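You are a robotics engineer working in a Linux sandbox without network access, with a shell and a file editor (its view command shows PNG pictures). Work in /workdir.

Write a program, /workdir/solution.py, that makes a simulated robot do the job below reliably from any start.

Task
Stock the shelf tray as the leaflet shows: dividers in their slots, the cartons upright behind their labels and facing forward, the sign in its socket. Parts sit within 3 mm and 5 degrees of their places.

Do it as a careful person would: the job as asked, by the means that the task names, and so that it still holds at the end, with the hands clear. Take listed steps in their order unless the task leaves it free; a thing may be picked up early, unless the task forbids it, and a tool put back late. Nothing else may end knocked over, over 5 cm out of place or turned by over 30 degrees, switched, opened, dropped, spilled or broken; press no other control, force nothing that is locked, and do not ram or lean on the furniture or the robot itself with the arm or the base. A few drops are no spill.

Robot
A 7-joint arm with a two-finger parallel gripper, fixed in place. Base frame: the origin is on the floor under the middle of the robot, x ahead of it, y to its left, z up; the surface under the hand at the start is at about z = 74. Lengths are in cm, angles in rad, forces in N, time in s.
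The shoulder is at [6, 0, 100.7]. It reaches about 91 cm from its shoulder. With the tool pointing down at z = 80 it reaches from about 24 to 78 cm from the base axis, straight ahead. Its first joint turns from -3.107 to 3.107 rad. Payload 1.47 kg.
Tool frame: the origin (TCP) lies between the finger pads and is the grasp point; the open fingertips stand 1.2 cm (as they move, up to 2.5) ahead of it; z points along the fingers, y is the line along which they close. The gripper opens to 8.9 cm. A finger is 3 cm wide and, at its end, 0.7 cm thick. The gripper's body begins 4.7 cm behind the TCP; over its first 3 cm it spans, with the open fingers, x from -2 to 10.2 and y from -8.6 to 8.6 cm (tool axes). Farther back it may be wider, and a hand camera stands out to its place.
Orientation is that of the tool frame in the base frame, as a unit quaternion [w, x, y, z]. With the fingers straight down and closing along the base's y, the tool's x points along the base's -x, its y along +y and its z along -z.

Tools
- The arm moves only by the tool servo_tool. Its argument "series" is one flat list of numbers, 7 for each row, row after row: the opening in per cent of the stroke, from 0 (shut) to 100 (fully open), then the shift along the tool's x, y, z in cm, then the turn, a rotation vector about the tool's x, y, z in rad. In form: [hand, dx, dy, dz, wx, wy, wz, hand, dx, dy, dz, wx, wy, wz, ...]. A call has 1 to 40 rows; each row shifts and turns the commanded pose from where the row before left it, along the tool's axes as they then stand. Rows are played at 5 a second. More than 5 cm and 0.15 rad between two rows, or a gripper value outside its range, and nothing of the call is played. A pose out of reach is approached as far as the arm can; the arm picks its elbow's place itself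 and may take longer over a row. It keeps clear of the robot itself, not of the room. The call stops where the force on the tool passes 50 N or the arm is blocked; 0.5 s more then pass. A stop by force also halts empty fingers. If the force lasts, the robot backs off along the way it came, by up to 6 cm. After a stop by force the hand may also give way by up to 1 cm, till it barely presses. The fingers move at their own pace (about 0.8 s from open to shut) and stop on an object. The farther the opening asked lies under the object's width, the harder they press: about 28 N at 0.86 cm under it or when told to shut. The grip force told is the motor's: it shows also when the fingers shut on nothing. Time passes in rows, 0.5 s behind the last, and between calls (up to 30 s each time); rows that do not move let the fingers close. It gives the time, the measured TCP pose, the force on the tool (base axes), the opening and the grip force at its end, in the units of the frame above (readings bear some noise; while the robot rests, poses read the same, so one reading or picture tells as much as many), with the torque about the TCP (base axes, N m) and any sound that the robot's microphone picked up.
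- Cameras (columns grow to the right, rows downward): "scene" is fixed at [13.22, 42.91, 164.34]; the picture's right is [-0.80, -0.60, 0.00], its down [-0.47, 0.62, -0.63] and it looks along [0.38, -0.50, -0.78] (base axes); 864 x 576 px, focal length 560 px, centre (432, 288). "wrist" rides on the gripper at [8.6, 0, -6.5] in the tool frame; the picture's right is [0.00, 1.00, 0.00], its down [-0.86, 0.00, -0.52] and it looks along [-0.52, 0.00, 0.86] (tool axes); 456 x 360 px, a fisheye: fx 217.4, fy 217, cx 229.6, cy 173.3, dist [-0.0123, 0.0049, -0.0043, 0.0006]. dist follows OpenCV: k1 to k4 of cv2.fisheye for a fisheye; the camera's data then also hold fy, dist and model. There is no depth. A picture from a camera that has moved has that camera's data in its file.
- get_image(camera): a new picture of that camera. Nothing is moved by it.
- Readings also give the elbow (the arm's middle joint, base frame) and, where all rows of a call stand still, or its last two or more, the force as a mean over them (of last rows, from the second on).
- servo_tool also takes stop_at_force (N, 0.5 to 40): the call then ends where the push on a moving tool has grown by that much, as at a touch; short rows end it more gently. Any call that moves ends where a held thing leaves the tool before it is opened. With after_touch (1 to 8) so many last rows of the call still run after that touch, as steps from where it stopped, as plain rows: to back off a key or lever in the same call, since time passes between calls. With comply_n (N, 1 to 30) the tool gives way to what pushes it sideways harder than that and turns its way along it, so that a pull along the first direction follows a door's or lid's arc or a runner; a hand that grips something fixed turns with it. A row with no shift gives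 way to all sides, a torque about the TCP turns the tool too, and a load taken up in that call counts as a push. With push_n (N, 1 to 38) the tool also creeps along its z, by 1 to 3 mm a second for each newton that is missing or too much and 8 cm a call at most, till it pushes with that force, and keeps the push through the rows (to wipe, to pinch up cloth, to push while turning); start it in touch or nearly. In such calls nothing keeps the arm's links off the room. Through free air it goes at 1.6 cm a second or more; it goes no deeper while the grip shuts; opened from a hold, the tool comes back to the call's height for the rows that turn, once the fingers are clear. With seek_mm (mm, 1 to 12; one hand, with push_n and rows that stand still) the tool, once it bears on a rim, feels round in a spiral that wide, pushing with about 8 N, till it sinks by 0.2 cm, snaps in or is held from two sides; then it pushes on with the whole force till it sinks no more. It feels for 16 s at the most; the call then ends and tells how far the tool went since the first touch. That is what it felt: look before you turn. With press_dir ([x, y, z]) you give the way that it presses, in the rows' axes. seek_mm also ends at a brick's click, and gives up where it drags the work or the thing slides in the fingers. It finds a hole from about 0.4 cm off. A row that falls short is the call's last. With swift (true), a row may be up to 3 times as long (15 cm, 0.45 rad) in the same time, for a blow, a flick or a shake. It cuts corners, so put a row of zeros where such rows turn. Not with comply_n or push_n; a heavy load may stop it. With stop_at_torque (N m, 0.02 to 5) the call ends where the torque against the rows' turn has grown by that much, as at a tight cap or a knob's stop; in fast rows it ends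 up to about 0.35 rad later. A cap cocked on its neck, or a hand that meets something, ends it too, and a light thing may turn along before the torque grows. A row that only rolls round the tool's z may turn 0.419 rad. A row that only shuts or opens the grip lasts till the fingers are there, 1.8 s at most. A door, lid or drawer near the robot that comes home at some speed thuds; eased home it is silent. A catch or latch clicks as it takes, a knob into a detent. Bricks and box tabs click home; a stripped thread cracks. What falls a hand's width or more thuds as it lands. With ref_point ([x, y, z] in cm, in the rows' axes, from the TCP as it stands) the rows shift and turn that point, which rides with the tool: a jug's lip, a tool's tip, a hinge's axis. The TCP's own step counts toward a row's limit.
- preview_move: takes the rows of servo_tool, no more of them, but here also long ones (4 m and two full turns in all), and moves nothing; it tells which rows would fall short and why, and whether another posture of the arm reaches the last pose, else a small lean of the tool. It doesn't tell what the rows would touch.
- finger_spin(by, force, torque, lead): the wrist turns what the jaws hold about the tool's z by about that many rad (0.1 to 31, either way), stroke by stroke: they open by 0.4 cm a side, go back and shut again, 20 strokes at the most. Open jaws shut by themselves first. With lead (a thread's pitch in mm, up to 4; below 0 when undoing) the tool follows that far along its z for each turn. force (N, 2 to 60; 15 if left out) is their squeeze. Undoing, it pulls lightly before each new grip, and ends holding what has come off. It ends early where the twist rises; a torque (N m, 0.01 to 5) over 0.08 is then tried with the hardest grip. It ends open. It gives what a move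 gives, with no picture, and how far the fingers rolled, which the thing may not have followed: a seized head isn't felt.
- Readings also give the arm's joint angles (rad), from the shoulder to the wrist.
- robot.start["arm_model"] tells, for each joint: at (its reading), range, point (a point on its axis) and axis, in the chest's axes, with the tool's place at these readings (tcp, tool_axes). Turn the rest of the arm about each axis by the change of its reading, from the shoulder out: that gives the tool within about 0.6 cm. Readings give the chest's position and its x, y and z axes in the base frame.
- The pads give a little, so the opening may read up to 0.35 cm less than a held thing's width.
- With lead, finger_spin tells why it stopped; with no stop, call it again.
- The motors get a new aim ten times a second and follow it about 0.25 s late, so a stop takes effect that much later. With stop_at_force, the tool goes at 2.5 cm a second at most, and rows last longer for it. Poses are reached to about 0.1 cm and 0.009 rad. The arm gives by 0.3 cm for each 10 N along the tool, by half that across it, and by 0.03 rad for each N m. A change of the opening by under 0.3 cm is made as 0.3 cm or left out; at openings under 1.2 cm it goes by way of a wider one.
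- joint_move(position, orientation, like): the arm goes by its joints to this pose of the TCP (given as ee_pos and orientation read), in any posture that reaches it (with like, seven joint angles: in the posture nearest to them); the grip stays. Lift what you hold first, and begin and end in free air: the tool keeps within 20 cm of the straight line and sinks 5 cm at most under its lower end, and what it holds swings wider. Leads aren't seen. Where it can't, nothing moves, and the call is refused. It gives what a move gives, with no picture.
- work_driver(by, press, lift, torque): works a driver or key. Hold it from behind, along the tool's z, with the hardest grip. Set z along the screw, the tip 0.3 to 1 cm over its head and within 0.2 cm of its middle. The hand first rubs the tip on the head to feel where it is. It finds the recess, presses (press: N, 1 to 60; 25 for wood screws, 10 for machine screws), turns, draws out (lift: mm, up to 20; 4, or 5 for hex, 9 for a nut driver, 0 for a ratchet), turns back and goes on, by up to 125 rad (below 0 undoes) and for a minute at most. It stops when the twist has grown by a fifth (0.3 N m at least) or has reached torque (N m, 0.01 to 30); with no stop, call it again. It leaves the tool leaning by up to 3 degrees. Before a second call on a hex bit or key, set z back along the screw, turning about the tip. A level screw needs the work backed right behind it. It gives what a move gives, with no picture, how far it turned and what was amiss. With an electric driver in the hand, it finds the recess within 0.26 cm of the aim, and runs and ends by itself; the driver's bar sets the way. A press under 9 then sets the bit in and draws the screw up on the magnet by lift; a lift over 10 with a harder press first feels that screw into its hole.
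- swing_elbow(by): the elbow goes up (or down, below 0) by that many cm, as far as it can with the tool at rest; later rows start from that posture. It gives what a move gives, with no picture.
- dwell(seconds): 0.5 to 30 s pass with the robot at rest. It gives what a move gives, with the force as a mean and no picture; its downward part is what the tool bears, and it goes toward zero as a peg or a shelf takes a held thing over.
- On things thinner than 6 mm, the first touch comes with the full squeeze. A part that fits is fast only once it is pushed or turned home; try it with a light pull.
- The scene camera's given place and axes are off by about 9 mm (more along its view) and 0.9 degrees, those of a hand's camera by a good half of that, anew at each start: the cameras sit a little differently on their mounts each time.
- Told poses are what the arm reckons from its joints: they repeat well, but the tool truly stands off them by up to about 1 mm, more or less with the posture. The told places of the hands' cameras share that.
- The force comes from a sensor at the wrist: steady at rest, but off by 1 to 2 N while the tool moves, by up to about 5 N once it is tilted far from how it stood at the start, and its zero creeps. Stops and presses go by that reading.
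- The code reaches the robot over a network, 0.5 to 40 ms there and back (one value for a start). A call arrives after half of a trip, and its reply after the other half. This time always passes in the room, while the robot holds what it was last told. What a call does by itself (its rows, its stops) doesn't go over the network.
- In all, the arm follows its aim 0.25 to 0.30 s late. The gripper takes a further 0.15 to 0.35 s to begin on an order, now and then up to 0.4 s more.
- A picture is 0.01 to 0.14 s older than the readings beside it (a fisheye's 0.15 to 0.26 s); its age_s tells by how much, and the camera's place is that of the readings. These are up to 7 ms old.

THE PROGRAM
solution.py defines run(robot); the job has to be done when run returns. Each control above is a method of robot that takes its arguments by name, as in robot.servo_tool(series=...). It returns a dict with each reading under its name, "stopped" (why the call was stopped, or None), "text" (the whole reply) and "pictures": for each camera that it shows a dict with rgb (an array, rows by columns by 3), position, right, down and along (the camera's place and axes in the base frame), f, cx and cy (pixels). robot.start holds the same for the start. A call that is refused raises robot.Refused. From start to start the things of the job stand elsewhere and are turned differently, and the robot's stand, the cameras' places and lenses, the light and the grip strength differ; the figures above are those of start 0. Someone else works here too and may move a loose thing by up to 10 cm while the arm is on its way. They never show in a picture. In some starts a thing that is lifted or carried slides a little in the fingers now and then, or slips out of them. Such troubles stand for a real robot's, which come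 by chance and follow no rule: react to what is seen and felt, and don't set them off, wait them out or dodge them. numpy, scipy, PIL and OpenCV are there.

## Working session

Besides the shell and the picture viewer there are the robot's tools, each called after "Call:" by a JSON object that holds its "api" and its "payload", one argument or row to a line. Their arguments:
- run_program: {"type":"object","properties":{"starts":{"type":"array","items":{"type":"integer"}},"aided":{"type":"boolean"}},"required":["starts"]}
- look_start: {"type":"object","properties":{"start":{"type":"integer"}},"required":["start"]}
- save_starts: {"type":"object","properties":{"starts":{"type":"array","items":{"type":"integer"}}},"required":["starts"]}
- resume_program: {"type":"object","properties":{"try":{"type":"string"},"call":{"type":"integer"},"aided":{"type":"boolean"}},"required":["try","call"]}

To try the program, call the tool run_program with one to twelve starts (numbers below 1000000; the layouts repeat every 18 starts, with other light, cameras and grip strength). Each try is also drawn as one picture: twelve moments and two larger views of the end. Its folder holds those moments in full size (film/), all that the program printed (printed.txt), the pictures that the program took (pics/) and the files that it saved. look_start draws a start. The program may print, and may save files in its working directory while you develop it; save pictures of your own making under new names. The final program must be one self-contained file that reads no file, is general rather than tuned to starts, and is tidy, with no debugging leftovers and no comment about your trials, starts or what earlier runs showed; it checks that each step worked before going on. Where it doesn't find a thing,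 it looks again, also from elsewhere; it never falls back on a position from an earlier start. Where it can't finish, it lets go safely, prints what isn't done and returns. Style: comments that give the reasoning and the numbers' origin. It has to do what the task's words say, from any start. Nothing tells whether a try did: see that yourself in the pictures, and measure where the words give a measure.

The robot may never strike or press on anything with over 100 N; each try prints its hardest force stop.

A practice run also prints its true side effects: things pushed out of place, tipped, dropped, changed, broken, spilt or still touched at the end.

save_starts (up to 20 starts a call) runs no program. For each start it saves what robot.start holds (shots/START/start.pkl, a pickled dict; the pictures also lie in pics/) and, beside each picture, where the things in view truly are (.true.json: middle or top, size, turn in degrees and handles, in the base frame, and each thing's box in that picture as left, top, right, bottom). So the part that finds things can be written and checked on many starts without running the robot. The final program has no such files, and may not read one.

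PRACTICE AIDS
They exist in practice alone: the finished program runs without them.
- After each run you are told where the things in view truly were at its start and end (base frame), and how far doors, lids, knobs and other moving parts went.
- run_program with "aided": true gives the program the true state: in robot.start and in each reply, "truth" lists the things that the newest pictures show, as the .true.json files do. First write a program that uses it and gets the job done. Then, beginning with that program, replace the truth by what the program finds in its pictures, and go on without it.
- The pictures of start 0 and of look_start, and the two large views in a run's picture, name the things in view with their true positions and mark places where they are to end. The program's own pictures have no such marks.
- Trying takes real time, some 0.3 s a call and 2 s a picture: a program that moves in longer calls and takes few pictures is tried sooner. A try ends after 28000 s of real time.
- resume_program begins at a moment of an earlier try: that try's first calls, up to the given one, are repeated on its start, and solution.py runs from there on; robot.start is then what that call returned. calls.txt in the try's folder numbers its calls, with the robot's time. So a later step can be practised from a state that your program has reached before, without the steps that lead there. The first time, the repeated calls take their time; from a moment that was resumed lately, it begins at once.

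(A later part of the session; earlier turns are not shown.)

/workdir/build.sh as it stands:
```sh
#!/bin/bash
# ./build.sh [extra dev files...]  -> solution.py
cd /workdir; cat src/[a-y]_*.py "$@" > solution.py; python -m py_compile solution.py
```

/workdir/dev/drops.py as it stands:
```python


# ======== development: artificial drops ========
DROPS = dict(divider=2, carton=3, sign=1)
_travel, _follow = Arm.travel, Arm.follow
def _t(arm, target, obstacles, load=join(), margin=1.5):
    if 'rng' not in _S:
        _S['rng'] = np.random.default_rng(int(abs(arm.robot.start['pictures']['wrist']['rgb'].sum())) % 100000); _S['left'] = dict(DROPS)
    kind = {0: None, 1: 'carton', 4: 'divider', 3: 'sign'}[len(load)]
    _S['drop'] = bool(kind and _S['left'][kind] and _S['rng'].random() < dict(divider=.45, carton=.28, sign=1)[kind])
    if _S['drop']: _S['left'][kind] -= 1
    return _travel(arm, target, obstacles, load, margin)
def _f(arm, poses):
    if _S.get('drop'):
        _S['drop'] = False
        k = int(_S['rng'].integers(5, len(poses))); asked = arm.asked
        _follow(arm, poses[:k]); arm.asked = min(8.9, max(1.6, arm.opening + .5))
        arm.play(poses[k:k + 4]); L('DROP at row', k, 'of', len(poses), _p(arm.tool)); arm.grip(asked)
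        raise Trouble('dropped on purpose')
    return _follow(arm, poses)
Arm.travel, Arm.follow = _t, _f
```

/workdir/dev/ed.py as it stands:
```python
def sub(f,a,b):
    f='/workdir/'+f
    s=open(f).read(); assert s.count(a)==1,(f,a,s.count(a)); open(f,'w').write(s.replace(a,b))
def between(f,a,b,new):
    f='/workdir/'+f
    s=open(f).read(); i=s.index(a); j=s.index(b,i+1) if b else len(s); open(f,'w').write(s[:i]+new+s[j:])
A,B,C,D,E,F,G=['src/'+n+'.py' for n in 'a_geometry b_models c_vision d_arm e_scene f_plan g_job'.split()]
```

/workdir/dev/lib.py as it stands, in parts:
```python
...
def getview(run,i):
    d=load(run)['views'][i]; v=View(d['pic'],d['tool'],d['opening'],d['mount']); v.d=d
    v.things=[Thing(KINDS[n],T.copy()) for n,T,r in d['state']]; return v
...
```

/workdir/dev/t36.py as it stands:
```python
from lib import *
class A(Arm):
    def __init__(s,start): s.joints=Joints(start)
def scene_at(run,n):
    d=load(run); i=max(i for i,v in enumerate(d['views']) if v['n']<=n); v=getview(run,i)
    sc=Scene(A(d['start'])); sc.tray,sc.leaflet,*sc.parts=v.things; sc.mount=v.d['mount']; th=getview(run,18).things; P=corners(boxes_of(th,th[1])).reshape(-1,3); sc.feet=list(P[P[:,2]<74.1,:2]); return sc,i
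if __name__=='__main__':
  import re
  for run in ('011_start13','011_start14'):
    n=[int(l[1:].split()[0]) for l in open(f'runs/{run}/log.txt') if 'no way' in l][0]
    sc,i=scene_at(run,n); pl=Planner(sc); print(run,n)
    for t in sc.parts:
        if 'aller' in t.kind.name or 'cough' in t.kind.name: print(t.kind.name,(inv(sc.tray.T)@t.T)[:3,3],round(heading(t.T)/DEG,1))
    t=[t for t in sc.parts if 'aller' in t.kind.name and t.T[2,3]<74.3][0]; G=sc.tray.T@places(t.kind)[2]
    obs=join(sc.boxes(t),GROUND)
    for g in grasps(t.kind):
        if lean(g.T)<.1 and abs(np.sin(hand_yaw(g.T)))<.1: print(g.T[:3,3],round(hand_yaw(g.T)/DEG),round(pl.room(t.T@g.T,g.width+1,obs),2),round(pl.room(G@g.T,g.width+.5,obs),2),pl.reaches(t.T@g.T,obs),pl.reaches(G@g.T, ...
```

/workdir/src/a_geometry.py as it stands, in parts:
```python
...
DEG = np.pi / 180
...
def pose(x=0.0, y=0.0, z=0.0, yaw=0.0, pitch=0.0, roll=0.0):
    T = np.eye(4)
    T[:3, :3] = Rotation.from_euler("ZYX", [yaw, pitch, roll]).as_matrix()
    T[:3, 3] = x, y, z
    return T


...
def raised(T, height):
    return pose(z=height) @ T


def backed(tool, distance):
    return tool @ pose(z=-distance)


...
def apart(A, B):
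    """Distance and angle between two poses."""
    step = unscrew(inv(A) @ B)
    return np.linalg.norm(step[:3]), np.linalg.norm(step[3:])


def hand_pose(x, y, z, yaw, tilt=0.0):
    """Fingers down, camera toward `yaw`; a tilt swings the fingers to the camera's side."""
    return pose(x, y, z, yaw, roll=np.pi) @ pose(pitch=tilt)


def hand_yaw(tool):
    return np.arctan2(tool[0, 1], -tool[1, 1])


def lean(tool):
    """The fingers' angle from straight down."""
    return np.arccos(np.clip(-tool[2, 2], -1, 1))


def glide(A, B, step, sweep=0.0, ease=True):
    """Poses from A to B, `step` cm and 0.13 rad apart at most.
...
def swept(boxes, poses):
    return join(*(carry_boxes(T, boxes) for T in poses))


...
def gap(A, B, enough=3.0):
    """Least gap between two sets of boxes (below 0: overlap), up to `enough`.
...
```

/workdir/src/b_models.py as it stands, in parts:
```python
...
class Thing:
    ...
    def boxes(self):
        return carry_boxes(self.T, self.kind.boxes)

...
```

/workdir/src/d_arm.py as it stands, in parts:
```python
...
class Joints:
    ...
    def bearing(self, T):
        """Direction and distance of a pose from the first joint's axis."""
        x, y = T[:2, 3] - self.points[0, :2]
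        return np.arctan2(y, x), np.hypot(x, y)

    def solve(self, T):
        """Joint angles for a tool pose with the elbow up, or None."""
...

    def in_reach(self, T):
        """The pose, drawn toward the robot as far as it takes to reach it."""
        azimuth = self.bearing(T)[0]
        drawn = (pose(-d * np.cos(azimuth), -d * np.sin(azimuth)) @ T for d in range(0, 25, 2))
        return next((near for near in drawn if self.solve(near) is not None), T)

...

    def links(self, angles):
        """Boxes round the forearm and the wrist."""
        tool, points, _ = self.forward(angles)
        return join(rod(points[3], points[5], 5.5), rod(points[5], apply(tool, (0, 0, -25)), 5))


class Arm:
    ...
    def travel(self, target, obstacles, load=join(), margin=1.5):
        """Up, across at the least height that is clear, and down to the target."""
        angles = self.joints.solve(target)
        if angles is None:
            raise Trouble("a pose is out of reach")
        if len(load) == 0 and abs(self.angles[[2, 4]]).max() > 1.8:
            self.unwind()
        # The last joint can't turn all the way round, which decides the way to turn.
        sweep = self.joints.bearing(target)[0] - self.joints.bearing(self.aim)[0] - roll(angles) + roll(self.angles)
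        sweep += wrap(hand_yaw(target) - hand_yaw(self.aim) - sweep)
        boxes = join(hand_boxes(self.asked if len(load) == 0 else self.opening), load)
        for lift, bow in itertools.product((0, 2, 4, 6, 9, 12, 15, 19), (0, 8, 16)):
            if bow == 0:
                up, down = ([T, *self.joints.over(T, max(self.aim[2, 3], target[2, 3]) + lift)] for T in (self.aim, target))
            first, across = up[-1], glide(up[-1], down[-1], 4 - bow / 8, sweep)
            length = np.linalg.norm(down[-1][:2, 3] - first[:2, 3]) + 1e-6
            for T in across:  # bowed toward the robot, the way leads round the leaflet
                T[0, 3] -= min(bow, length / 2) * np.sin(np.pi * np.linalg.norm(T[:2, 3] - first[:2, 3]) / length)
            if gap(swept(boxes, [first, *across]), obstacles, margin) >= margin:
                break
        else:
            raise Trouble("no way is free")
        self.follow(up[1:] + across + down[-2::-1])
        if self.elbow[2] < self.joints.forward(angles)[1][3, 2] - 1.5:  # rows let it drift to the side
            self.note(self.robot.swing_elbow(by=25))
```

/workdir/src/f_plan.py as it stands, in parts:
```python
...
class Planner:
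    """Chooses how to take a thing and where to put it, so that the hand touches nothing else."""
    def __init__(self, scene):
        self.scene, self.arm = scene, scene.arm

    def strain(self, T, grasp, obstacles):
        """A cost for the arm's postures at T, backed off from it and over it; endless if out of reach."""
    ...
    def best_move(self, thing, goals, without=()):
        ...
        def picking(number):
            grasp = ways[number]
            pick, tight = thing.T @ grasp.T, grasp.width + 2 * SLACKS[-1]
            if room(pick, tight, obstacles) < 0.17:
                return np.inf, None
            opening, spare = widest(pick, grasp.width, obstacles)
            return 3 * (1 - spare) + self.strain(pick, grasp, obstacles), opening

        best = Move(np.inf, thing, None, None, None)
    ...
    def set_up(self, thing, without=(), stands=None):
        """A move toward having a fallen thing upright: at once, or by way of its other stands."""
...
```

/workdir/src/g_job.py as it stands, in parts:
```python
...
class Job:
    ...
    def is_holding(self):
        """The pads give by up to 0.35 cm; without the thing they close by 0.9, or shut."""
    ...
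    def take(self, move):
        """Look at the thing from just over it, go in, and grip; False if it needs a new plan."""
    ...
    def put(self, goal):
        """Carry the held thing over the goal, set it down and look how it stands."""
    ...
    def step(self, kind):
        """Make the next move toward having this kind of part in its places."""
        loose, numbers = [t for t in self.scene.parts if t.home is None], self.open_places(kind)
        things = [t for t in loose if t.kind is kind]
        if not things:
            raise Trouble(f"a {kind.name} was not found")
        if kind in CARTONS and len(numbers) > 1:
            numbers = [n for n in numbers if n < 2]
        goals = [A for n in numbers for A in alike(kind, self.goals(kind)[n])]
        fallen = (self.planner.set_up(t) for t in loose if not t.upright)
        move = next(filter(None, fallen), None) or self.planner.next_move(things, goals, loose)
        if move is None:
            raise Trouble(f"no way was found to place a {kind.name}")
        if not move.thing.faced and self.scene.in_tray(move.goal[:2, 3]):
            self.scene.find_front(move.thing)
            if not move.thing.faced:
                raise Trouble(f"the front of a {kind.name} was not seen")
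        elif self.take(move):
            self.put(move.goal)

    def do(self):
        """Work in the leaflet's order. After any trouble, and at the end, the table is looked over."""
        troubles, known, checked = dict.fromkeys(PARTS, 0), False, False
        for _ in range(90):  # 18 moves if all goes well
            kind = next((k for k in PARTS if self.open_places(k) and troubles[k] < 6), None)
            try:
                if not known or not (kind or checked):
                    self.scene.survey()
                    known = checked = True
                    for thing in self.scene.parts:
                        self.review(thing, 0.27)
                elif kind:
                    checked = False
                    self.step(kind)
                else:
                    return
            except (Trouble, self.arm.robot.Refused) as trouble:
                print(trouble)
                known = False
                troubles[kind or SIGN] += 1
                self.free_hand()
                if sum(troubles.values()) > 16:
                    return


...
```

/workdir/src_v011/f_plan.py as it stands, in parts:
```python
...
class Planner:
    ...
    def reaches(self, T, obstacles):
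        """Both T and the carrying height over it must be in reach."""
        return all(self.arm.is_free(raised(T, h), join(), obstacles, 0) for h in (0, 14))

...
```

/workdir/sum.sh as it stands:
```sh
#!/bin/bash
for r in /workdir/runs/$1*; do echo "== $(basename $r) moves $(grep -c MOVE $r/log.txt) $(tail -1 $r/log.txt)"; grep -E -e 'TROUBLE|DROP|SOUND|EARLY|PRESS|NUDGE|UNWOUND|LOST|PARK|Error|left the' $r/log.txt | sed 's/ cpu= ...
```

View /workdir/runs/018_start206/film.png

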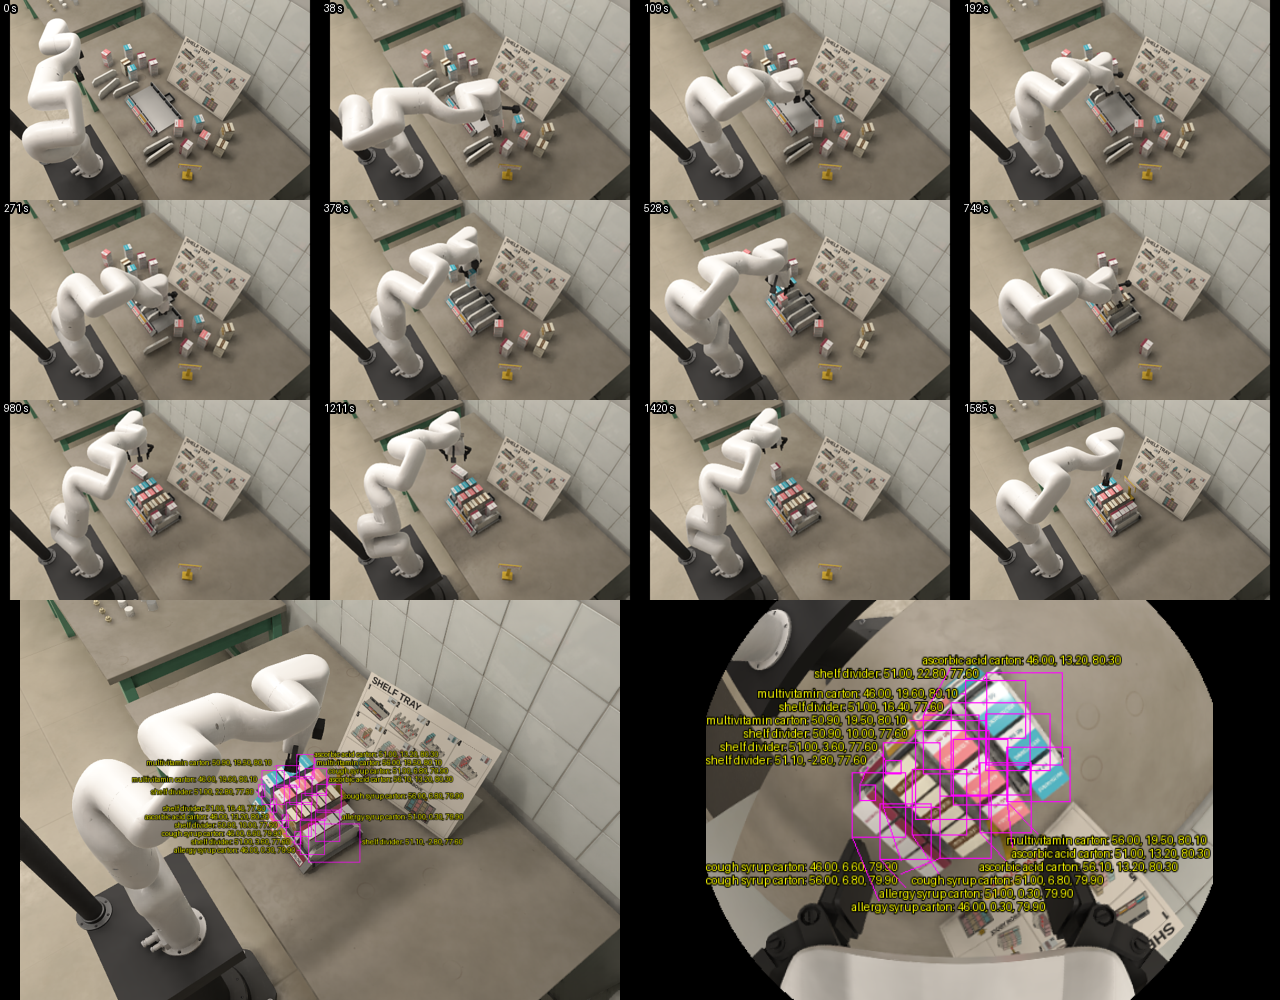

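```bash
cd /workdir; ls runs/018_start206 runs/018_start206/film; ./sum.sh 018 14 | cut -c1-140
```

```text
runs/018_start206:
calls.txt
film
film.png
log.txt
pics
printed.txt
solution.py
views.pkl

runs/018_start206/film:
00_0s.png
01_38s.png
02_109s.png
03_192s.png
04_271s.png
05_378s.png
06_528s.png
07_749s.png
08_980s.png
09_1211s.png
10_1420s.png
11_1585s.png
== 018_start200 moves 19 [557 t=1053 cpu=84] END
[192 t=371]    servo 40  [67.94, -19.01, 91.98] f [-0.5, -0.3, 0.2] g 3.65 0.0 q [-0.41  0.68  0.16  1.23 -0.11  1.24 -1.62] stopped in row 
[192 t=371] TROUBLE the arm stopped: stopped in row 6: the held thing left the tool; the commanded pose is now the measured one ['0.93']
[192 t=371] LOST multivitamin carton (67.95,-18.96,81.66 y168.8 l0.2)
[376 t=731]   PRESS [-3.  -0.7  7.9] [14.  2.  5.]
== 018_start201 moves 19 [568 t=1088 cpu=82] END
[235 t=472]   PRESS [-0.1 -0.2  0. ] [ 0. -2.  1.]
[243 t=486]   UNWOUND [ 0.52 -0.1  -0.03  1.8  -0.01  1.44  0.01]
== 018_start202 moves 21 [680 t=1274 cpu=97] END
[81 t=181]   PRESS [-3.1 -0.2  7.4] [-6. 20.  3.]
[174 t=352]    servo 40  [39.42, -17.6, 90.03] f [0.0, 0.3, -0.3] g 0.23 0.0 q [-0.36 -0.22 -0.12  2.47 -0.03  0.89  2.68] stopped in row 8:
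[174 t=352] TROUBLE the arm stopped: stopped in row 8: the held thing left the tool; the commanded pose is now the measured one ['0.97']
[174 t=352] LOST divider (39.42,-17.59,84.63 y-0.0 l0.1)
[245 t=485]   PRESS [-0.2 -0.4  0.1] [ 4. -1. -1.]
[302 t=586]    servo 24  [63.62, 30.05, 98.85] f [0.2, 0.3, -0.3] g 3.56 0.0 q [ 0.13  0.41  0.52  1.61 -0.6   0.92  1.01] stopped in row 15
[302 t=586] TROUBLE the arm stopped: stopped in row 15: the held thing left the tool; the commanded pose is now the measured one ['0.82']
[302 t=586] LOST multivitamin carton (63.91,30.01,88.62 y-7.0 l0.3)
[396 t=760]    servo 27  [51.76, 45.37, 94.9] f [0.2, 0.0, -0.5] g 3.52 0.2 q [ 0.65  0.65  0.21  1.19 -0.13  1.31  0.89] stopped in row 7: 
[396 t=760] TROUBLE the arm stopped: stopped in row 7: the held thing left the tool; the commanded pose is now the measured one ['0.84']
[396 t=760] LOST ascorbic acid carton (51.62,45.38,84.30 y-1.9 l0.0)
== 018_start203 moves 18 [478 t=919 cpu=70] END
[310 t=608]   UNWOUND [-0.18 -0.1   0.02  1.8   0.    1.44  0.  ]
== 018_start204 moves 20 [644 t=1188 cpu=81] END
[114 t=247]   PRESS [-2.4  0.3  4.8] [  0. -28.   1.]
[194 t=387]   PRESS [-0.1 -0.1  0.1] [2. 0. 1.]
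[269 t=524]    servo 21  [52.19, -22.57, 92.86] f [0.2, -0.2, 0.1] g 3.53 0.0 q [-0.17  0.19 -0.3   1.93  0.07  1.03 -0.75] stopped in row 6
[269 t=524] TROUBLE the arm stopped: stopped in row 6: the held thing left the tool; the commanded pose is now the measured one ['0.93']
[269 t=524] LOST ascorbic acid carton (52.19,-22.61,82.30 y14.2 l0.3)
[459 t=872]   PRESS [-1.2  0.3  5.3] [ 1. 15.  1.]
[489 t=926]    servo 20  [52.11, -31.43, 98.66] f [0.0, -0.6, -0.3] g 3.67 0.1 q [-0.48  0.29 -0.14  1.62  0.04  1.24 -2.18] stopped in row 
[489 t=926] TROUBLE the arm stopped: stopped in row 12: the held thing left the tool; the commanded pose is now the measured one ['0.90']
[489 t=926] LOST allergy syrup carton (52.10,-31.47,88.64 y-0.8 l0.2)
== 018_start205 moves 18 [482 t=930 cpu=68] END
== 018_start206 moves 23 [846 t=1585 cpu=109] END
[159 t=300]   PRESS [2.1 1.4 3. ] [8. 4. 9.]
[161 t=301]   EARLY False [ 0.05 -0.01  2.42] ['0.40', '0.55'] 
[161 t=301]   NUDGE [0.96 0.27]
[166 t=308]   PRESS [-3.1 -0.2  4.2] [ -2. -29.  -6.]
[271 t=516]   PRESS [-2.3 -1.4  7.9] [-12.  14.  -1.]
[354 t=671]   PRESS [-1.5 -0.3  6.7] [ 0. 11.  2.]
[453 t=855]    servo 27  [56.18, 19.06, 98.48] f [0.1, -0.3, -0.1] g 3.63 0.0 q [ 0.31  0.07  0.09  1.96 -0.14  0.93  0.59] stopped in row 1
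[453 t=855] TROUBLE the arm stopped: stopped in row 19: the held thing left the tool; the commanded pose is now the measured one ['0.96']
[453 t=855] LOST allergy syrup carton (56.48,19.05,88.59 y-6.7 l0.2)
[530 t=1007] MOVE allergy syrup carton (58.92,30.56,76.31 y-153.9 l89.9) -> PARK(55.00,35.00,74.00 y-180.0 l0.0) cost 4.28 open 6.8 grasp (1
[532 t=1012] TROUBLE the arm stopped: fell short ['0.39']
[592 t=1119] MOVE allergy syrup carton (58.89,30.53,76.31 y-154.0 l89.9) -> PARK(55.00,35.00,74.00 y-180.0 l0.0) cost 4.28 open 6.8 grasp (1
[594 t=1124] TROUBLE the arm stopped: fell short ['0.95']
[658 t=1236] MOVE allergy syrup carton (58.87,30.51,76.31 y14.1 l89.9) -> PARK(55.00,35.00,74.00 y-90.0 l0.0) cost 4.28 open 6.8 grasp (-0.0
== 018_start207 moves 19 [521 t=1041 cpu=73] END
[394 t=804] MOVE allergy syrup carton (76.07,34.55,74.00 y-42.7 l0.0) -> PARK(60.00,30.00,74.00 y-90.0 l0.0) cost 0.70 open 6.8 grasp (-0.00
== 018_start208 moves 26 [912 t=1735 cpu=162] END
[134 t=279]    servo 40  [38.97, 16.49, 89.97] f [0.0, -0.1, 0.1] g 0.2 0.1 q [ 0.52 -0.25 -0.06  2.5  -0.02  0.89 -0.61] stopped in row 30:
[134 t=279] TROUBLE the arm stopped: stopped in row 30: the held thing left the tool; the commanded pose is now the measured one ['0.95']
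[134 t=279] LOST divider (38.97,16.50,84.64 y-117.5 l0.1)
[200 t=391]   PRESS [-1.1  0.3  6.2] [-6. -1.  0.]
[232 t=447]    servo 18  [50.77, 32.45, 94.8] f [0.0, 0.0, -0.1] g 3.6 0.0 q [ 0.25  0.32  0.43  1.72 -0.14  1.13  0.69] stopped in row 7: t
[232 t=447] TROUBLE the arm stopped: stopped in row 7: the held thing left the tool; the commanded pose is now the measured one ['0.93']
[232 t=447] LOST multivitamin carton (50.69,32.51,84.48 y1.9 l0.4)
[278 t=512] LOST cough syrup carton (51.94,40.42,74.00 y90.5 l0.0)
[437 t=844]   PRESS [-1.8  0.1  5.5] [-6.  2. -2.]
[469 t=905]    servo 20  [48.38, -22.68, 97.68] f [-0.3, 0.2, -0.1] g 3.57 0.0 q [-0.24  0.03 -0.25  1.99  0.01  1.12 -2.43] stopped in row 
[469 t=905] TROUBLE the arm stopped: stopped in row 9: the held thing left the tool; the commanded pose is now the measured one ['0.75']
[469 t=905] LOST allergy syrup carton (48.48,-22.77,87.69 y20.5 l0.5)
[542 t=1029]    servo 20  [48.42, -22.3, 98.54] f [0.0, 0.3, -0.4] g 3.71 0.0 q [-0.49  0.02  0.01  1.97  0.    1.15 -2.41] stopped in row 1
[542 t=1029] TROUBLE the arm stopped: stopped in row 11: the held thing left the tool; the commanded pose is now the measured one ['0.77']
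== 018_start209 moves 22 [695 t=1370 cpu=98] END
[80 t=166]   PRESS [-3.9 -0.2  5.4] [ -1. -16.  -2.]
[82 t=167]   EARLY False [ 0.01 -0.02  3.62] ['0.47', '0.51'] 
[82 t=167]   NUDGE [-1.   -0.02]
[86 t=175]   PRESS [1.7 0.2 3.5] [ 4. 24. -4.]
[367 t=741]   PRESS [-0.6  0.7  5.2] [-7. 25. -4.]
[436 t=873]    servo 19  [51.54, -11.92, 98.68] f [-0.5, -0.4, 0.3] g 3.72 0.2 q [-0.57 -0.01  0.32  1.99 -0.01  1.16 -1.81] stopped in row 
[436 t=873] TROUBLE the arm stopped: stopped in row 18: the held thing left the tool; the commanded pose is now the measured one ['0.99']
[436 t=873] LOST allergy syrup carton (51.53,-11.95,88.65 y-0.5 l0.2)
[490 t=967]   UNWOUND [-0.35 -0.1   0.04  1.8   0.    1.44 -0.  ]
[499 t=982] MOVE allergy syrup carton (57.09,-19.17,76.35 y46.8 l89.7) -> PARK(59.82,-29.63,76.30 y60.0 l90.0) cost 1.82 open 6.8 grasp (-1.
[532 t=1066] MOVE allergy syrup carton (59.89,-29.73,76.30 y60.6 l90.0) -> PARK(62.50,-25.00,74.00 y0.0 l0.0) cost 5.11 open 6.8 grasp (-1.6
[554 t=1113]   UNWOUND [-0.52 -0.1   0.03  1.8   0.01  1.44 -0.01]
[580 t=1166]   PRESS [-1.   1.4  5.3] [5. 1. 2.]
```

```bash
cd /workdir; awk -v a=526 -v b=534 -F'[][ ]' '$2+0>=a && $2+0<=b' runs/018_start206/log.txt | cut -c1-220; awk -v a=590 -v b=595 -F'[][ ]' '$2+0>=a && $2+0<=b' runs/018_start206/log.txt | cut -c1-220;  awk -v a=654 -v b=662 -F'[][ ]' '$2+0>=a && $2+0<=b' runs/018_start206/log.txt | cut -c1-220; awk -v a=718 -v b=745 -F'[][ ]' '$2+0>=a && $2+0<=b' runs/018_start206/log.txt | cut -c1-220; sed -n 533p runs/018_start206/calls.txt | cut -c1-600
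```

```text
[527 t=998 cpu=85]   view 102
[528 t=1006 cpu=85]    servo 38  [63.79, 34.36, 96.12] f [0.2, 0.2, -0.3] g 8.88 0.0 q [ 0.53  0.8   0.01  0.9  -0.01  1.45  0.79]  
[530 t=1007 cpu=86]   view 103
[530 t=1007 cpu=86] SURVEY tray (50.93,9.93,74.00 y-0.0 l0.0) mount [ 0.17 -0.01 -0.63] [0.09 0.5  0.19] missing [] 
[530 t=1007 cpu=86] MOVE allergy syrup carton (58.92,30.56,76.31 y-153.9 l89.9) -> PARK(55.00,35.00,74.00 y-180.0 l0.0) cost 4.28 open 6.8 grasp (1.60,-0.00,7.16 y-180.0 l60.0)
[531 t=1008 cpu=86]    servo 1  [63.79, 34.36, 96.12] f [0.2, 0.1, -0.4] g 6.81 0.1 q [ 0.53  0.8   0.01  0.9  -0.01  1.45  0.79]  
[532 t=1012 cpu=86]    servo 40  [60.8, 35.67, 95.94] f [0.2, 0.2, -0.2] g 6.81 0.1 q [ 0.55  1.05  0.09  0.43 -0.04  1.81  0.24]  
[532 t=1012 cpu=86] TROUBLE the arm stopped: fell short ['0.39']
[533 t=1020 cpu=86]    servo 38  [38.05, -45.84, 102.93] f [-0.1, -0.1, -0.2] g 6.81 0.0 q [-0.19 -0.13 -0.76  2.22 -0.2   0.41  0.14]  
[534 t=1021 cpu=86]    servo 1  [38.05, -45.85, 102.93] f [0.1, -0.1, -0.2] g 8.88 0.0 q [-0.19 -0.13 -0.76  2.22 -0.2   0.41  0.14]  
[590 t=1118 cpu=91]    servo 38  [63.78, 34.24, 96.11] f [0.2, 0.0, -0.2] g 8.88 0.0 q [ 0.63  0.81 -0.2   0.89  0.15  1.45  0.72]  
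[592 t=1119 cpu=91]   view 122
[592 t=1119 cpu=91] SURVEY tray (50.93,9.93,74.00 y-0.0 l0.0) mount [ 0.17 -0.01 -0.63] [0.09 0.5  0.19] missing [] 
[592 t=1119 cpu=91] MOVE allergy syrup carton (58.89,30.53,76.31 y-154.0 l89.9) -> PARK(55.00,35.00,74.00 y-180.0 l0.0) cost 4.28 open 6.8 grasp (1.60,-0.00,7.16 y-180.0 l60.0)
[593 t=1121 cpu=91]    servo 1  [63.77, 34.26, 96.11] f [0.2, 0.0, -0.2] g 6.81 0.1 q [ 0.63  0.81 -0.2   0.9   0.15  1.45  0.73]  
[594 t=1124 cpu=91]    servo 40  [61.24, 35.58, 95.98] f [0.1, 0.1, -0.2] g 6.81 0.1 q [ 0.57  1.11 -0.07  0.33  0.09  1.84  0.26]  
[594 t=1124 cpu=91] TROUBLE the arm stopped: fell short ['0.95']
[595 t=1131 cpu=91]    servo 31  [51.74, -32.42, 102.8] f [0.1, -0.1, 0.0] g 6.81 0.0 q [-0.05 -0.1  -0.56  2.22 -0.12  0.41  0.08]  
[655 t=1227 cpu=96]   view 142
[656 t=1235 cpu=96]    servo 38  [63.28, 33.09, 96.15] f [0.1, -0.1, -0.1] g 8.88 0.1 q [ 0.7   0.74 -0.32  1.02  0.22  1.41  0.87]  
[658 t=1236 cpu=96]   view 143
[658 t=1236 cpu=97] SURVEY tray (50.93,9.93,74.00 y-0.0 l0.0) mount [ 0.17 -0.01 -0.63] [0.09 0.5  0.19] missing [] 
[658 t=1236 cpu=97] MOVE allergy syrup carton (58.87,30.51,76.31 y14.1 l89.9) -> PARK(55.00,35.00,74.00 y-90.0 l0.0) cost 4.28 open 6.8 grasp (-0.00,-1.60,7.16 y90.0 l60.0)
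[659 t=1238 cpu=97]    servo 1  [63.27, 33.1, 96.17] f [0.1, 0.0, -0.1] g 6.81 0.0 q [ 0.7   0.74 -0.32  1.02  0.22  1.41  0.88]  
[660 t=1242 cpu=97]    servo 40  [60.24, 35.29, 96.1] f [0.2, -0.2, -0.2] g 6.81 0.1 q [ 0.58  1.06 -0.11  0.4   0.14  1.85  0.23]  
[660 t=1242 cpu=97] TROUBLE the arm stopped: fell short ['0.93']
[661 t=1249 cpu=97]    servo 35  [45.18, -40.31, 103.21] f [0.1, -0.1, -0.2] g 6.81 0.1 q [-0.03 -0.13 -0.76  2.21 -0.2   0.41  0.14]  
[662 t=1250 cpu=97]    servo 1  [45.19, -40.3, 103.21] f [0.1, 0.1, -0.1] g 8.88 0.1 q [-0.03 -0.13 -0.76  2.21 -0.19  0.41  0.14]  
[718 t=1342 cpu=102]   view 162
[719 t=1348 cpu=102]    servo 22  [63.2, 33.02, 96.09] f [-0.2, 0.1, -0.2] g 8.88 0.1 q [ 0.61  0.73 -0.15  1.02  0.09  1.4   0.93]  
[721 t=1348 cpu=102]   view 163
[722 t=1357 cpu=102]    servo 38  [52.05, 38.43, 96.09] f [0.0, 0.1, -0.3] g 8.88 0.2 q [ 0.41  0.47  0.38  1.46 -0.18  1.24 -1.89]  
[724 t=1358 cpu=102]   view 164
[724 t=1358 cpu=102] SURVEY tray (50.93,9.93,74.00 y-0.0 l0.0) mount [ 0.17 -0.01 -0.63] [0.09 0.5  0.19] missing [] 
[724 t=1358 cpu=103] MOVE allergy syrup carton (58.87,30.52,76.31 y14.1 l89.9) -> PARK(55.00,35.00,74.00 y-90.0 l0.0) cost 4.28 open 6.8 grasp (-0.00,-1.60,7.16 y90.0 l60.0)
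[725 t=1360 cpu=103]    servo 1  [52.05, 38.44, 96.08] f [0.0, 0.1, -0.3] g 6.81 0.1 q [ 0.41  0.47  0.38  1.46 -0.18  1.24 -1.89]  
[726 t=1365 cpu=103]    servo 25  [56.31, 40.9, 84.01] f [-0.1, 0.0, -0.1] g 6.81 0.0 q [ 0.81  1.11  0.08  0.73 -0.5   1.63 -0.9 ]  
[728 t=1366 cpu=103]   view 165
[728 t=1366 cpu=103]   settle aller 0.94 (59.00,30.55,76.31 y14.3 l89.9) 
[728 t=1366 cpu=103]   print 0.99 23.2 
[729 t=1367 cpu=103]    servo 3  [56.59, 39.94, 82.28] f [0.1, -0.1, -0.2] g 6.81 0.1 q [ 0.79  1.08  0.08  0.83 -0.5   1.56 -0.88]  
[730 t=1373 cpu=103]    servo 25 F [57.29, 37.5, 77.96] f [0.1, -0.1, -0.1] g 6.81 0.0 q [ 0.75  1.05  0.08  1.01 -0.52  1.41 -0.85]  
[731 t=1374 cpu=103]    servo 1  [57.27, 37.48, 77.93] f [-0.3, -0.2, -0.1] g 4.59 18.9 q [ 0.75  1.04  0.08  1.02 -0.53  1.4  -0.85]  
[732 t=1383 cpu=103]    servo 40  [53.71, 35.16, 86.21] f [-0.3, 0.3, -1.8] g 4.59 18.2 q [ 1.81  0.81 -1.08  2.33  0.22 -0.26  0.76]  
[733 t=1385 cpu=103]    servo 7  [53.45, 34.95, 86.21] f [-0.1, 0.2, -1.6] g 4.59 18.8 q [ 1.96  1.04 -1.16  2.3   0.39 -0.17  0.9 ]  
[734 t=1387 cpu=103]    swing [53.42, 35.08, 86.18] [ 1.8   0.73 -1.17  2.11 -1.6   0.15  2.54] None
[736 t=1388 cpu=103]   view 166
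[737 t=1389 cpu=103]    servo 1  [53.45, 35.04, 86.28] f [-0.1, 0.1, -1.6] g 4.59 18.5 q [ 1.8   0.73 -1.17  2.11 -1.61  0.15  2.55]  
[738 t=1394 cpu=103]    servo 22 F [53.44, 34.99, 81.89] f [-0.2, 0.3, -1.7] g 4.59 19.0 q [ 1.72  0.82 -1.07  2.06 -1.75  0.16  2.77]  
[739 t=1395 cpu=103]    servo 1  [53.43, 35.01, 81.9] f [-0.1, 0.2, -1.6] g 4.59 18.5 q [ 1.72  0.82 -1.07  2.06 -1.75  0.16  2.77]  
[740 t=1397 cpu=103]    servo 7 F [53.5, 35.04, 81.16] f [-0.3, -0.1, 0.4] g 4.59 18.7 q [ 1.71  0.84 -1.05  2.05 -1.77  0.17  2.8 ] stopped in row 7: the force on the tool changed by as much as was aske 
[740 t=1397 cpu=103]   lowered [-0.02  0.11  0.02]
[741 t=1398 cpu=103]    servo 1  [53.5, 35.05, 81.16] f [-0.3, 0.1, -0.2] g 6.77 0.1 q [ 1.71  0.84 -1.05  2.05 -1.77  0.17  2.8 ]  
[742 t=1400 cpu=103]    servo 7  [46.58, 34.98, 85.17] f [0.0, 0.0, -0.2] g 6.77 0.2 q [ 2.01  0.62 -1.19  2.29 -1.58  0.3   2.57]  
[744 t=1401 cpu=103]   view 167
[744 t=1401 cpu=103]   settle aller 0.96 (55.00,35.05,74.00 y-89.5 l0.0) 
[744 t=1401 cpu=103]   print 0.99 20.0 
[745 t=1408 cpu=103]    servo 33  [55.84, 32.51, 95.95] f [0.1, 0.0, -0.2] g 6.77 0.2 q [ 1.23  0.61 -0.83  1.42  0.28  1.31  1.64]  
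533 1019.8 s servo_tool
```

```bash
cd /workdir; cat > dev/t52.py <<'EOF'
from t36 import *
sc,i=scene_at('018_start206',530); J=sc.arm.joints
T=hand_pose(60,30,96,.5,.2)
t0=time.time()
for _ in range(100): J.solve(T)
print((time.time()-t0)*10,'ms ok')
T=hand_pose(90,30,96,.5,.2)
t0=time.time()
for _ in range(100): J.solve(T)
print((time.time()-t0)*10,'ms fail')
print(J.low,J.high)
EOF
cd dev; python t52.py; cd ..; ./sum.sh 018_start208 30 | tail -12 | cut -c1-170; python dev/acc.py 018 2>&1 | tail -12
```

```text
0.4869508743286133 ms ok
3.299121856689453 ms fail
[-2.85 -1.82 -2.85  0.65 -2.85 -1.46 -2.85] [2.85 1.86 2.85 2.96 2.85 2.91 2.85]
[542 t=1029]    servo 20  [48.42, -22.3, 98.54] f [0.0, 0.3, -0.4] g 3.71 0.0 q [-0.49  0.02  0.01  1.97  0.    1.15 -2.41] stopped in row 11: the held thing left the too
[542 t=1029] TROUBLE the arm stopped: stopped in row 11: the held thing left the tool; the commanded pose is now the measured one ['0.77']
[542 t=1029] LOST allergy syrup carton (48.43,-22.22,88.61 y20.1 l0.2)
[589 t=1096] LOST sign (39.03,-26.79,74.00 y-1.1 l0.0)
[609 t=1160] MOVE allergy syrup carton (45.44,-24.06,76.32 y97.3 l89.9) -> PARK(45.17,-20.37,76.30 y31.1 l90.0) cost 1.82 open 6.8 grasp (1.71,-0.00,6.60 y-180.0 l84.0)
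[642 t=1227] MOVE allergy syrup carton (45.26,-20.29,76.30 y30.9 l90.0) -> PARK(42.50,-25.00,74.00 y0.0 l0.0) cost 8.31 open 5.6 grasp (0.54,0.00,11.34 y-0.0 l36.0)
[646 t=1234] TROUBLE the allergy syrup carton is not where it was ['0.14']
[694 t=1302] LOST allergy syrup carton (45.26,-20.29,76.30 y30.9 l90.0)
[717 t=1366] MOVE allergy syrup carton (38.91,-15.34,76.31 y-22.7 l90.0) -> PARK(39.63,-14.83,76.30 y1.1 l90.0) cost 1.75 open 6.8 grasp (1.71,-0.00,6.60 y-180.0 l84.0)
[751 t=1436] MOVE allergy syrup carton (39.67,-14.77,76.30 y0.9 l90.0) -> PARK(35.00,-17.50,74.00 y0.0 l0.0) cost 5.23 open 5.6 grasp (0.80,0.00,9.46 y-0.0 l60.0)
[769 t=1472]   PRESS [-1.4  0.7 10.6] [4. 2. 2.]
[823 t=1574]   PRESS [-0.9  0.2  6.7] [-3. 24.  0.]
0 68 lowered [0.04 0.01] [0.04 0.03] placed-lowered [-0.   -0.01] [0.06 0.04] placed [0.03 0.  ] [0.06 0.04]
90 30 lowered [0.03 0.  ] [0.04 0.03] placed-lowered [-0.01 -0.  ] [0.03 0.03] placed [0.03 0.  ] [0.04 0.05]
-90 21 lowered [0.03 0.01] [0.05 0.02] placed-lowered [-0.01  0.01] [0.04 0.04] placed [0.02 0.01] [0.04 0.04]
180 3 lowered [-0.01 -0.01] [0.02 0.05] placed-lowered [-0.06  0.02] [0.   0.03] placed [-0.07  0.01] [0.01 0.02]
[[ -0.05   0.04   0.23   0.02   0.    24.      nan    nan    nan    nan]
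 [  0.08  -0.01   0.21  -0.01   0.    24.      nan    nan    nan    nan]
 [  0.11   0.03   0.16  -0.01   0.    24.      nan    nan    nan    nan]
 [  0.09  -0.01   0.08   0.1  -90.     0.      nan    nan    nan    nan]
 [  0.08   0.02   0.07   0.1   90.     0.      nan    nan    nan    nan]
 [  0.06  -0.01   0.11   0.02 -90.     0.      nan    nan    nan    nan]
 [ -0.05  -0.03  -0.08  -0.07   0.    12.      nan    nan    nan    nan]
 [  0.09  -0.01   0.1    0.03   0.     0.      nan    nan    nan    nan]]
```

```bash
cd /workdir; python - <<'EOF'
import sys; sys.path.insert(0,'dev')
from ed import *
between(D,"    def in_reach(self, T):","    def links(self",'''    def drawn_in(self, T, distance):
        azimuth = self.bearing(T)[0]
        return pose(-distance * np.cos(azimuth), -distance * np.sin(azimuth)) @ T

    def in_reach(self, poses):
        """A way through these poses that is drawn toward the robot, smoothly, where the arm is too short."""
        lacks = np.array([next((d for d in range(0, 25, 2) if self.solve(self.drawn_in(T, d)) is not None), 0)
                          for T in poses])
        rows = np.arange(len(poses))
        return [self.drawn_in(T, (lacks - 2 * abs(rows - row)).max()) for row, T in enumerate(poses)]

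    def over(self, T, height):
        """Poses that lead up from T to this height, plumb as far as the arm reaches."""
        poses = glide(T, raised(T, height - T[2, 3]), 2.5) if height > T[2, 3] + 0.01 else []
        return poses if poses and self.solve(poses[-1]) is not None else self.in_reach(poses)

''')
sub(D,'''            if gap(swept(boxes, [first, *across]), obstacles, margin) >= margin:
                break
''','''            across[:-1] = self.joints.in_reach(across[:-1])
            if gap(swept(boxes, [first, *across]), obstacles, margin) >= margin:
                break
''')
sub(F,'''        self.scene, self.arm = scene, scene.arm
''','''        self.scene, self.arm = scene, scene.arm
        self.failed = []  # tool poses of grasps that led to trouble; others are tried first
''')
sub(F,'''            return 3 * (1 - spare) + self.strain(pick, grasp, obstacles), opening
''','''            failures = sum(shift < 3 and turn < 0.5 for shift, turn in (apart(pick, T) for T in self.failed))
            return 3 * (1 - spare) + 2 * failures + self.strain(pick, grasp, obstacles), opening
''')
sub(G,'''        elif self.take(move):
            self.put(move.goal)
''','''        else:
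            self.carry_out(move)

    def carry_out(self, move):
        pick = move.thing.T @ move.grasp.T
        try:
            if self.take(move):
                self.put(move.goal)
        except Trouble:
            if self.is_holding() or move.thing in self.scene.parts:  # a slip is not the plan's fault
                self.planner.failed.append(pick)
            raise
''')
EOF
cat > dev/t53.py <<'EOF'
from t36 import *
sc,i=scene_at('018_start206',530); pl=Planner(sc); arm=sc.arm
t=[t for t in sc.parts if not t.upright][0]; m=pl.set_up(t)
v=getview('018_start206',i); arm.aim=arm.tool=v.tool; arm.angles=np.array([0.53,0.8,0.01,0.9,-0.01,1.45,0.79]); arm.asked=6.8; arm.elbow=[0,0,200]
def follow(poses):
    for T in poses:
        q=arm.joints.solve(T); print(T[:3,3],round(lean(T)/DEG),round(hand_yaw(T)/DEG),q)
arm.follow=follow
t0=time.time(); arm.travel(backed(t.T@m.grasp.T,m.grasp.standoff),sc.boxes()); print(time.time()-t0)
EOF
cd dev; python t53.py | awk 'NR%3==1'
```

```text
[63.77 34.37 96.12] 0 -14 [0.54 0.8  0.   0.9  0.   1.44 0.78]
[63.44 34.56 96.12] 1 -10 [0.54 0.81 0.   0.88 0.01 1.47 0.7 ]
[62.76 34.96 96.12] 3 -1 [0.54 0.85 0.   0.8  0.03 1.54 0.55]
[60.08 34.45 96.12] 7 12 [0.55 0.78 0.   0.91 0.04 1.56 0.34]
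[58.89 35.12 96.12] 11 28 [0.58 0.88 0.   0.73 0.02 1.72 0.09]
[55.96 34.7  96.12] 15 45 [ 0.63  0.82  0.    0.84 -0.04  1.75 -0.16]
[54.68 35.39 96.12] 19 62 [ 0.69  0.86  0.    0.76 -0.14  1.82 -0.41]
[53.53 36.03 96.12] 23 78 [ 0.75  0.83  0.    0.83 -0.24  1.81 -0.63]
[54.15 37.78 96.12] 27 91 [ 0.81  0.92  0.    0.7  -0.34  1.84 -0.82]
[53.48 38.15 96.12] 29 100 [ 0.84  0.83  0.    0.87 -0.4   1.75 -0.91]
[54.71 39.59 96.12] 30 104 [ 0.86  0.95  0.    0.68 -0.44  1.81 -1.  ]
[54.69 39.61 94.34] 30 104 [ 0.86  0.91  0.    0.78 -0.43  1.74 -0.97]
[56.24 40.87 87.73] 30 104 [ 0.85  1.08  0.    0.68 -0.43  1.68 -0.96]
[56.24 40.87 83.99] 30 104 [ 0.84  1.09  0.    0.77 -0.43  1.59 -0.92]
```

```bash
cd /workdir; python - <<'EOF'
import sys; sys.path.insert(0,'dev')
from ed import *
between(G,"    def carry_out(self, move):","    def do(self):",'''    def carry_out(self, move):
        pick, taken = move.thing.T @ move.grasp.T, False
        try:
            if taken := self.take(move):
                self.put(move.goal)
        except Trouble:
            slipped = taken and not self.is_holding() and move.thing not in self.scene.parts
            if not slipped:  # a slip is not the plan's fault
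                self.planner.failed.append(pick)
            raise

''')
EOF
./build.sh dev/debug.py dev/drops.py
```

```text
(no output)
```

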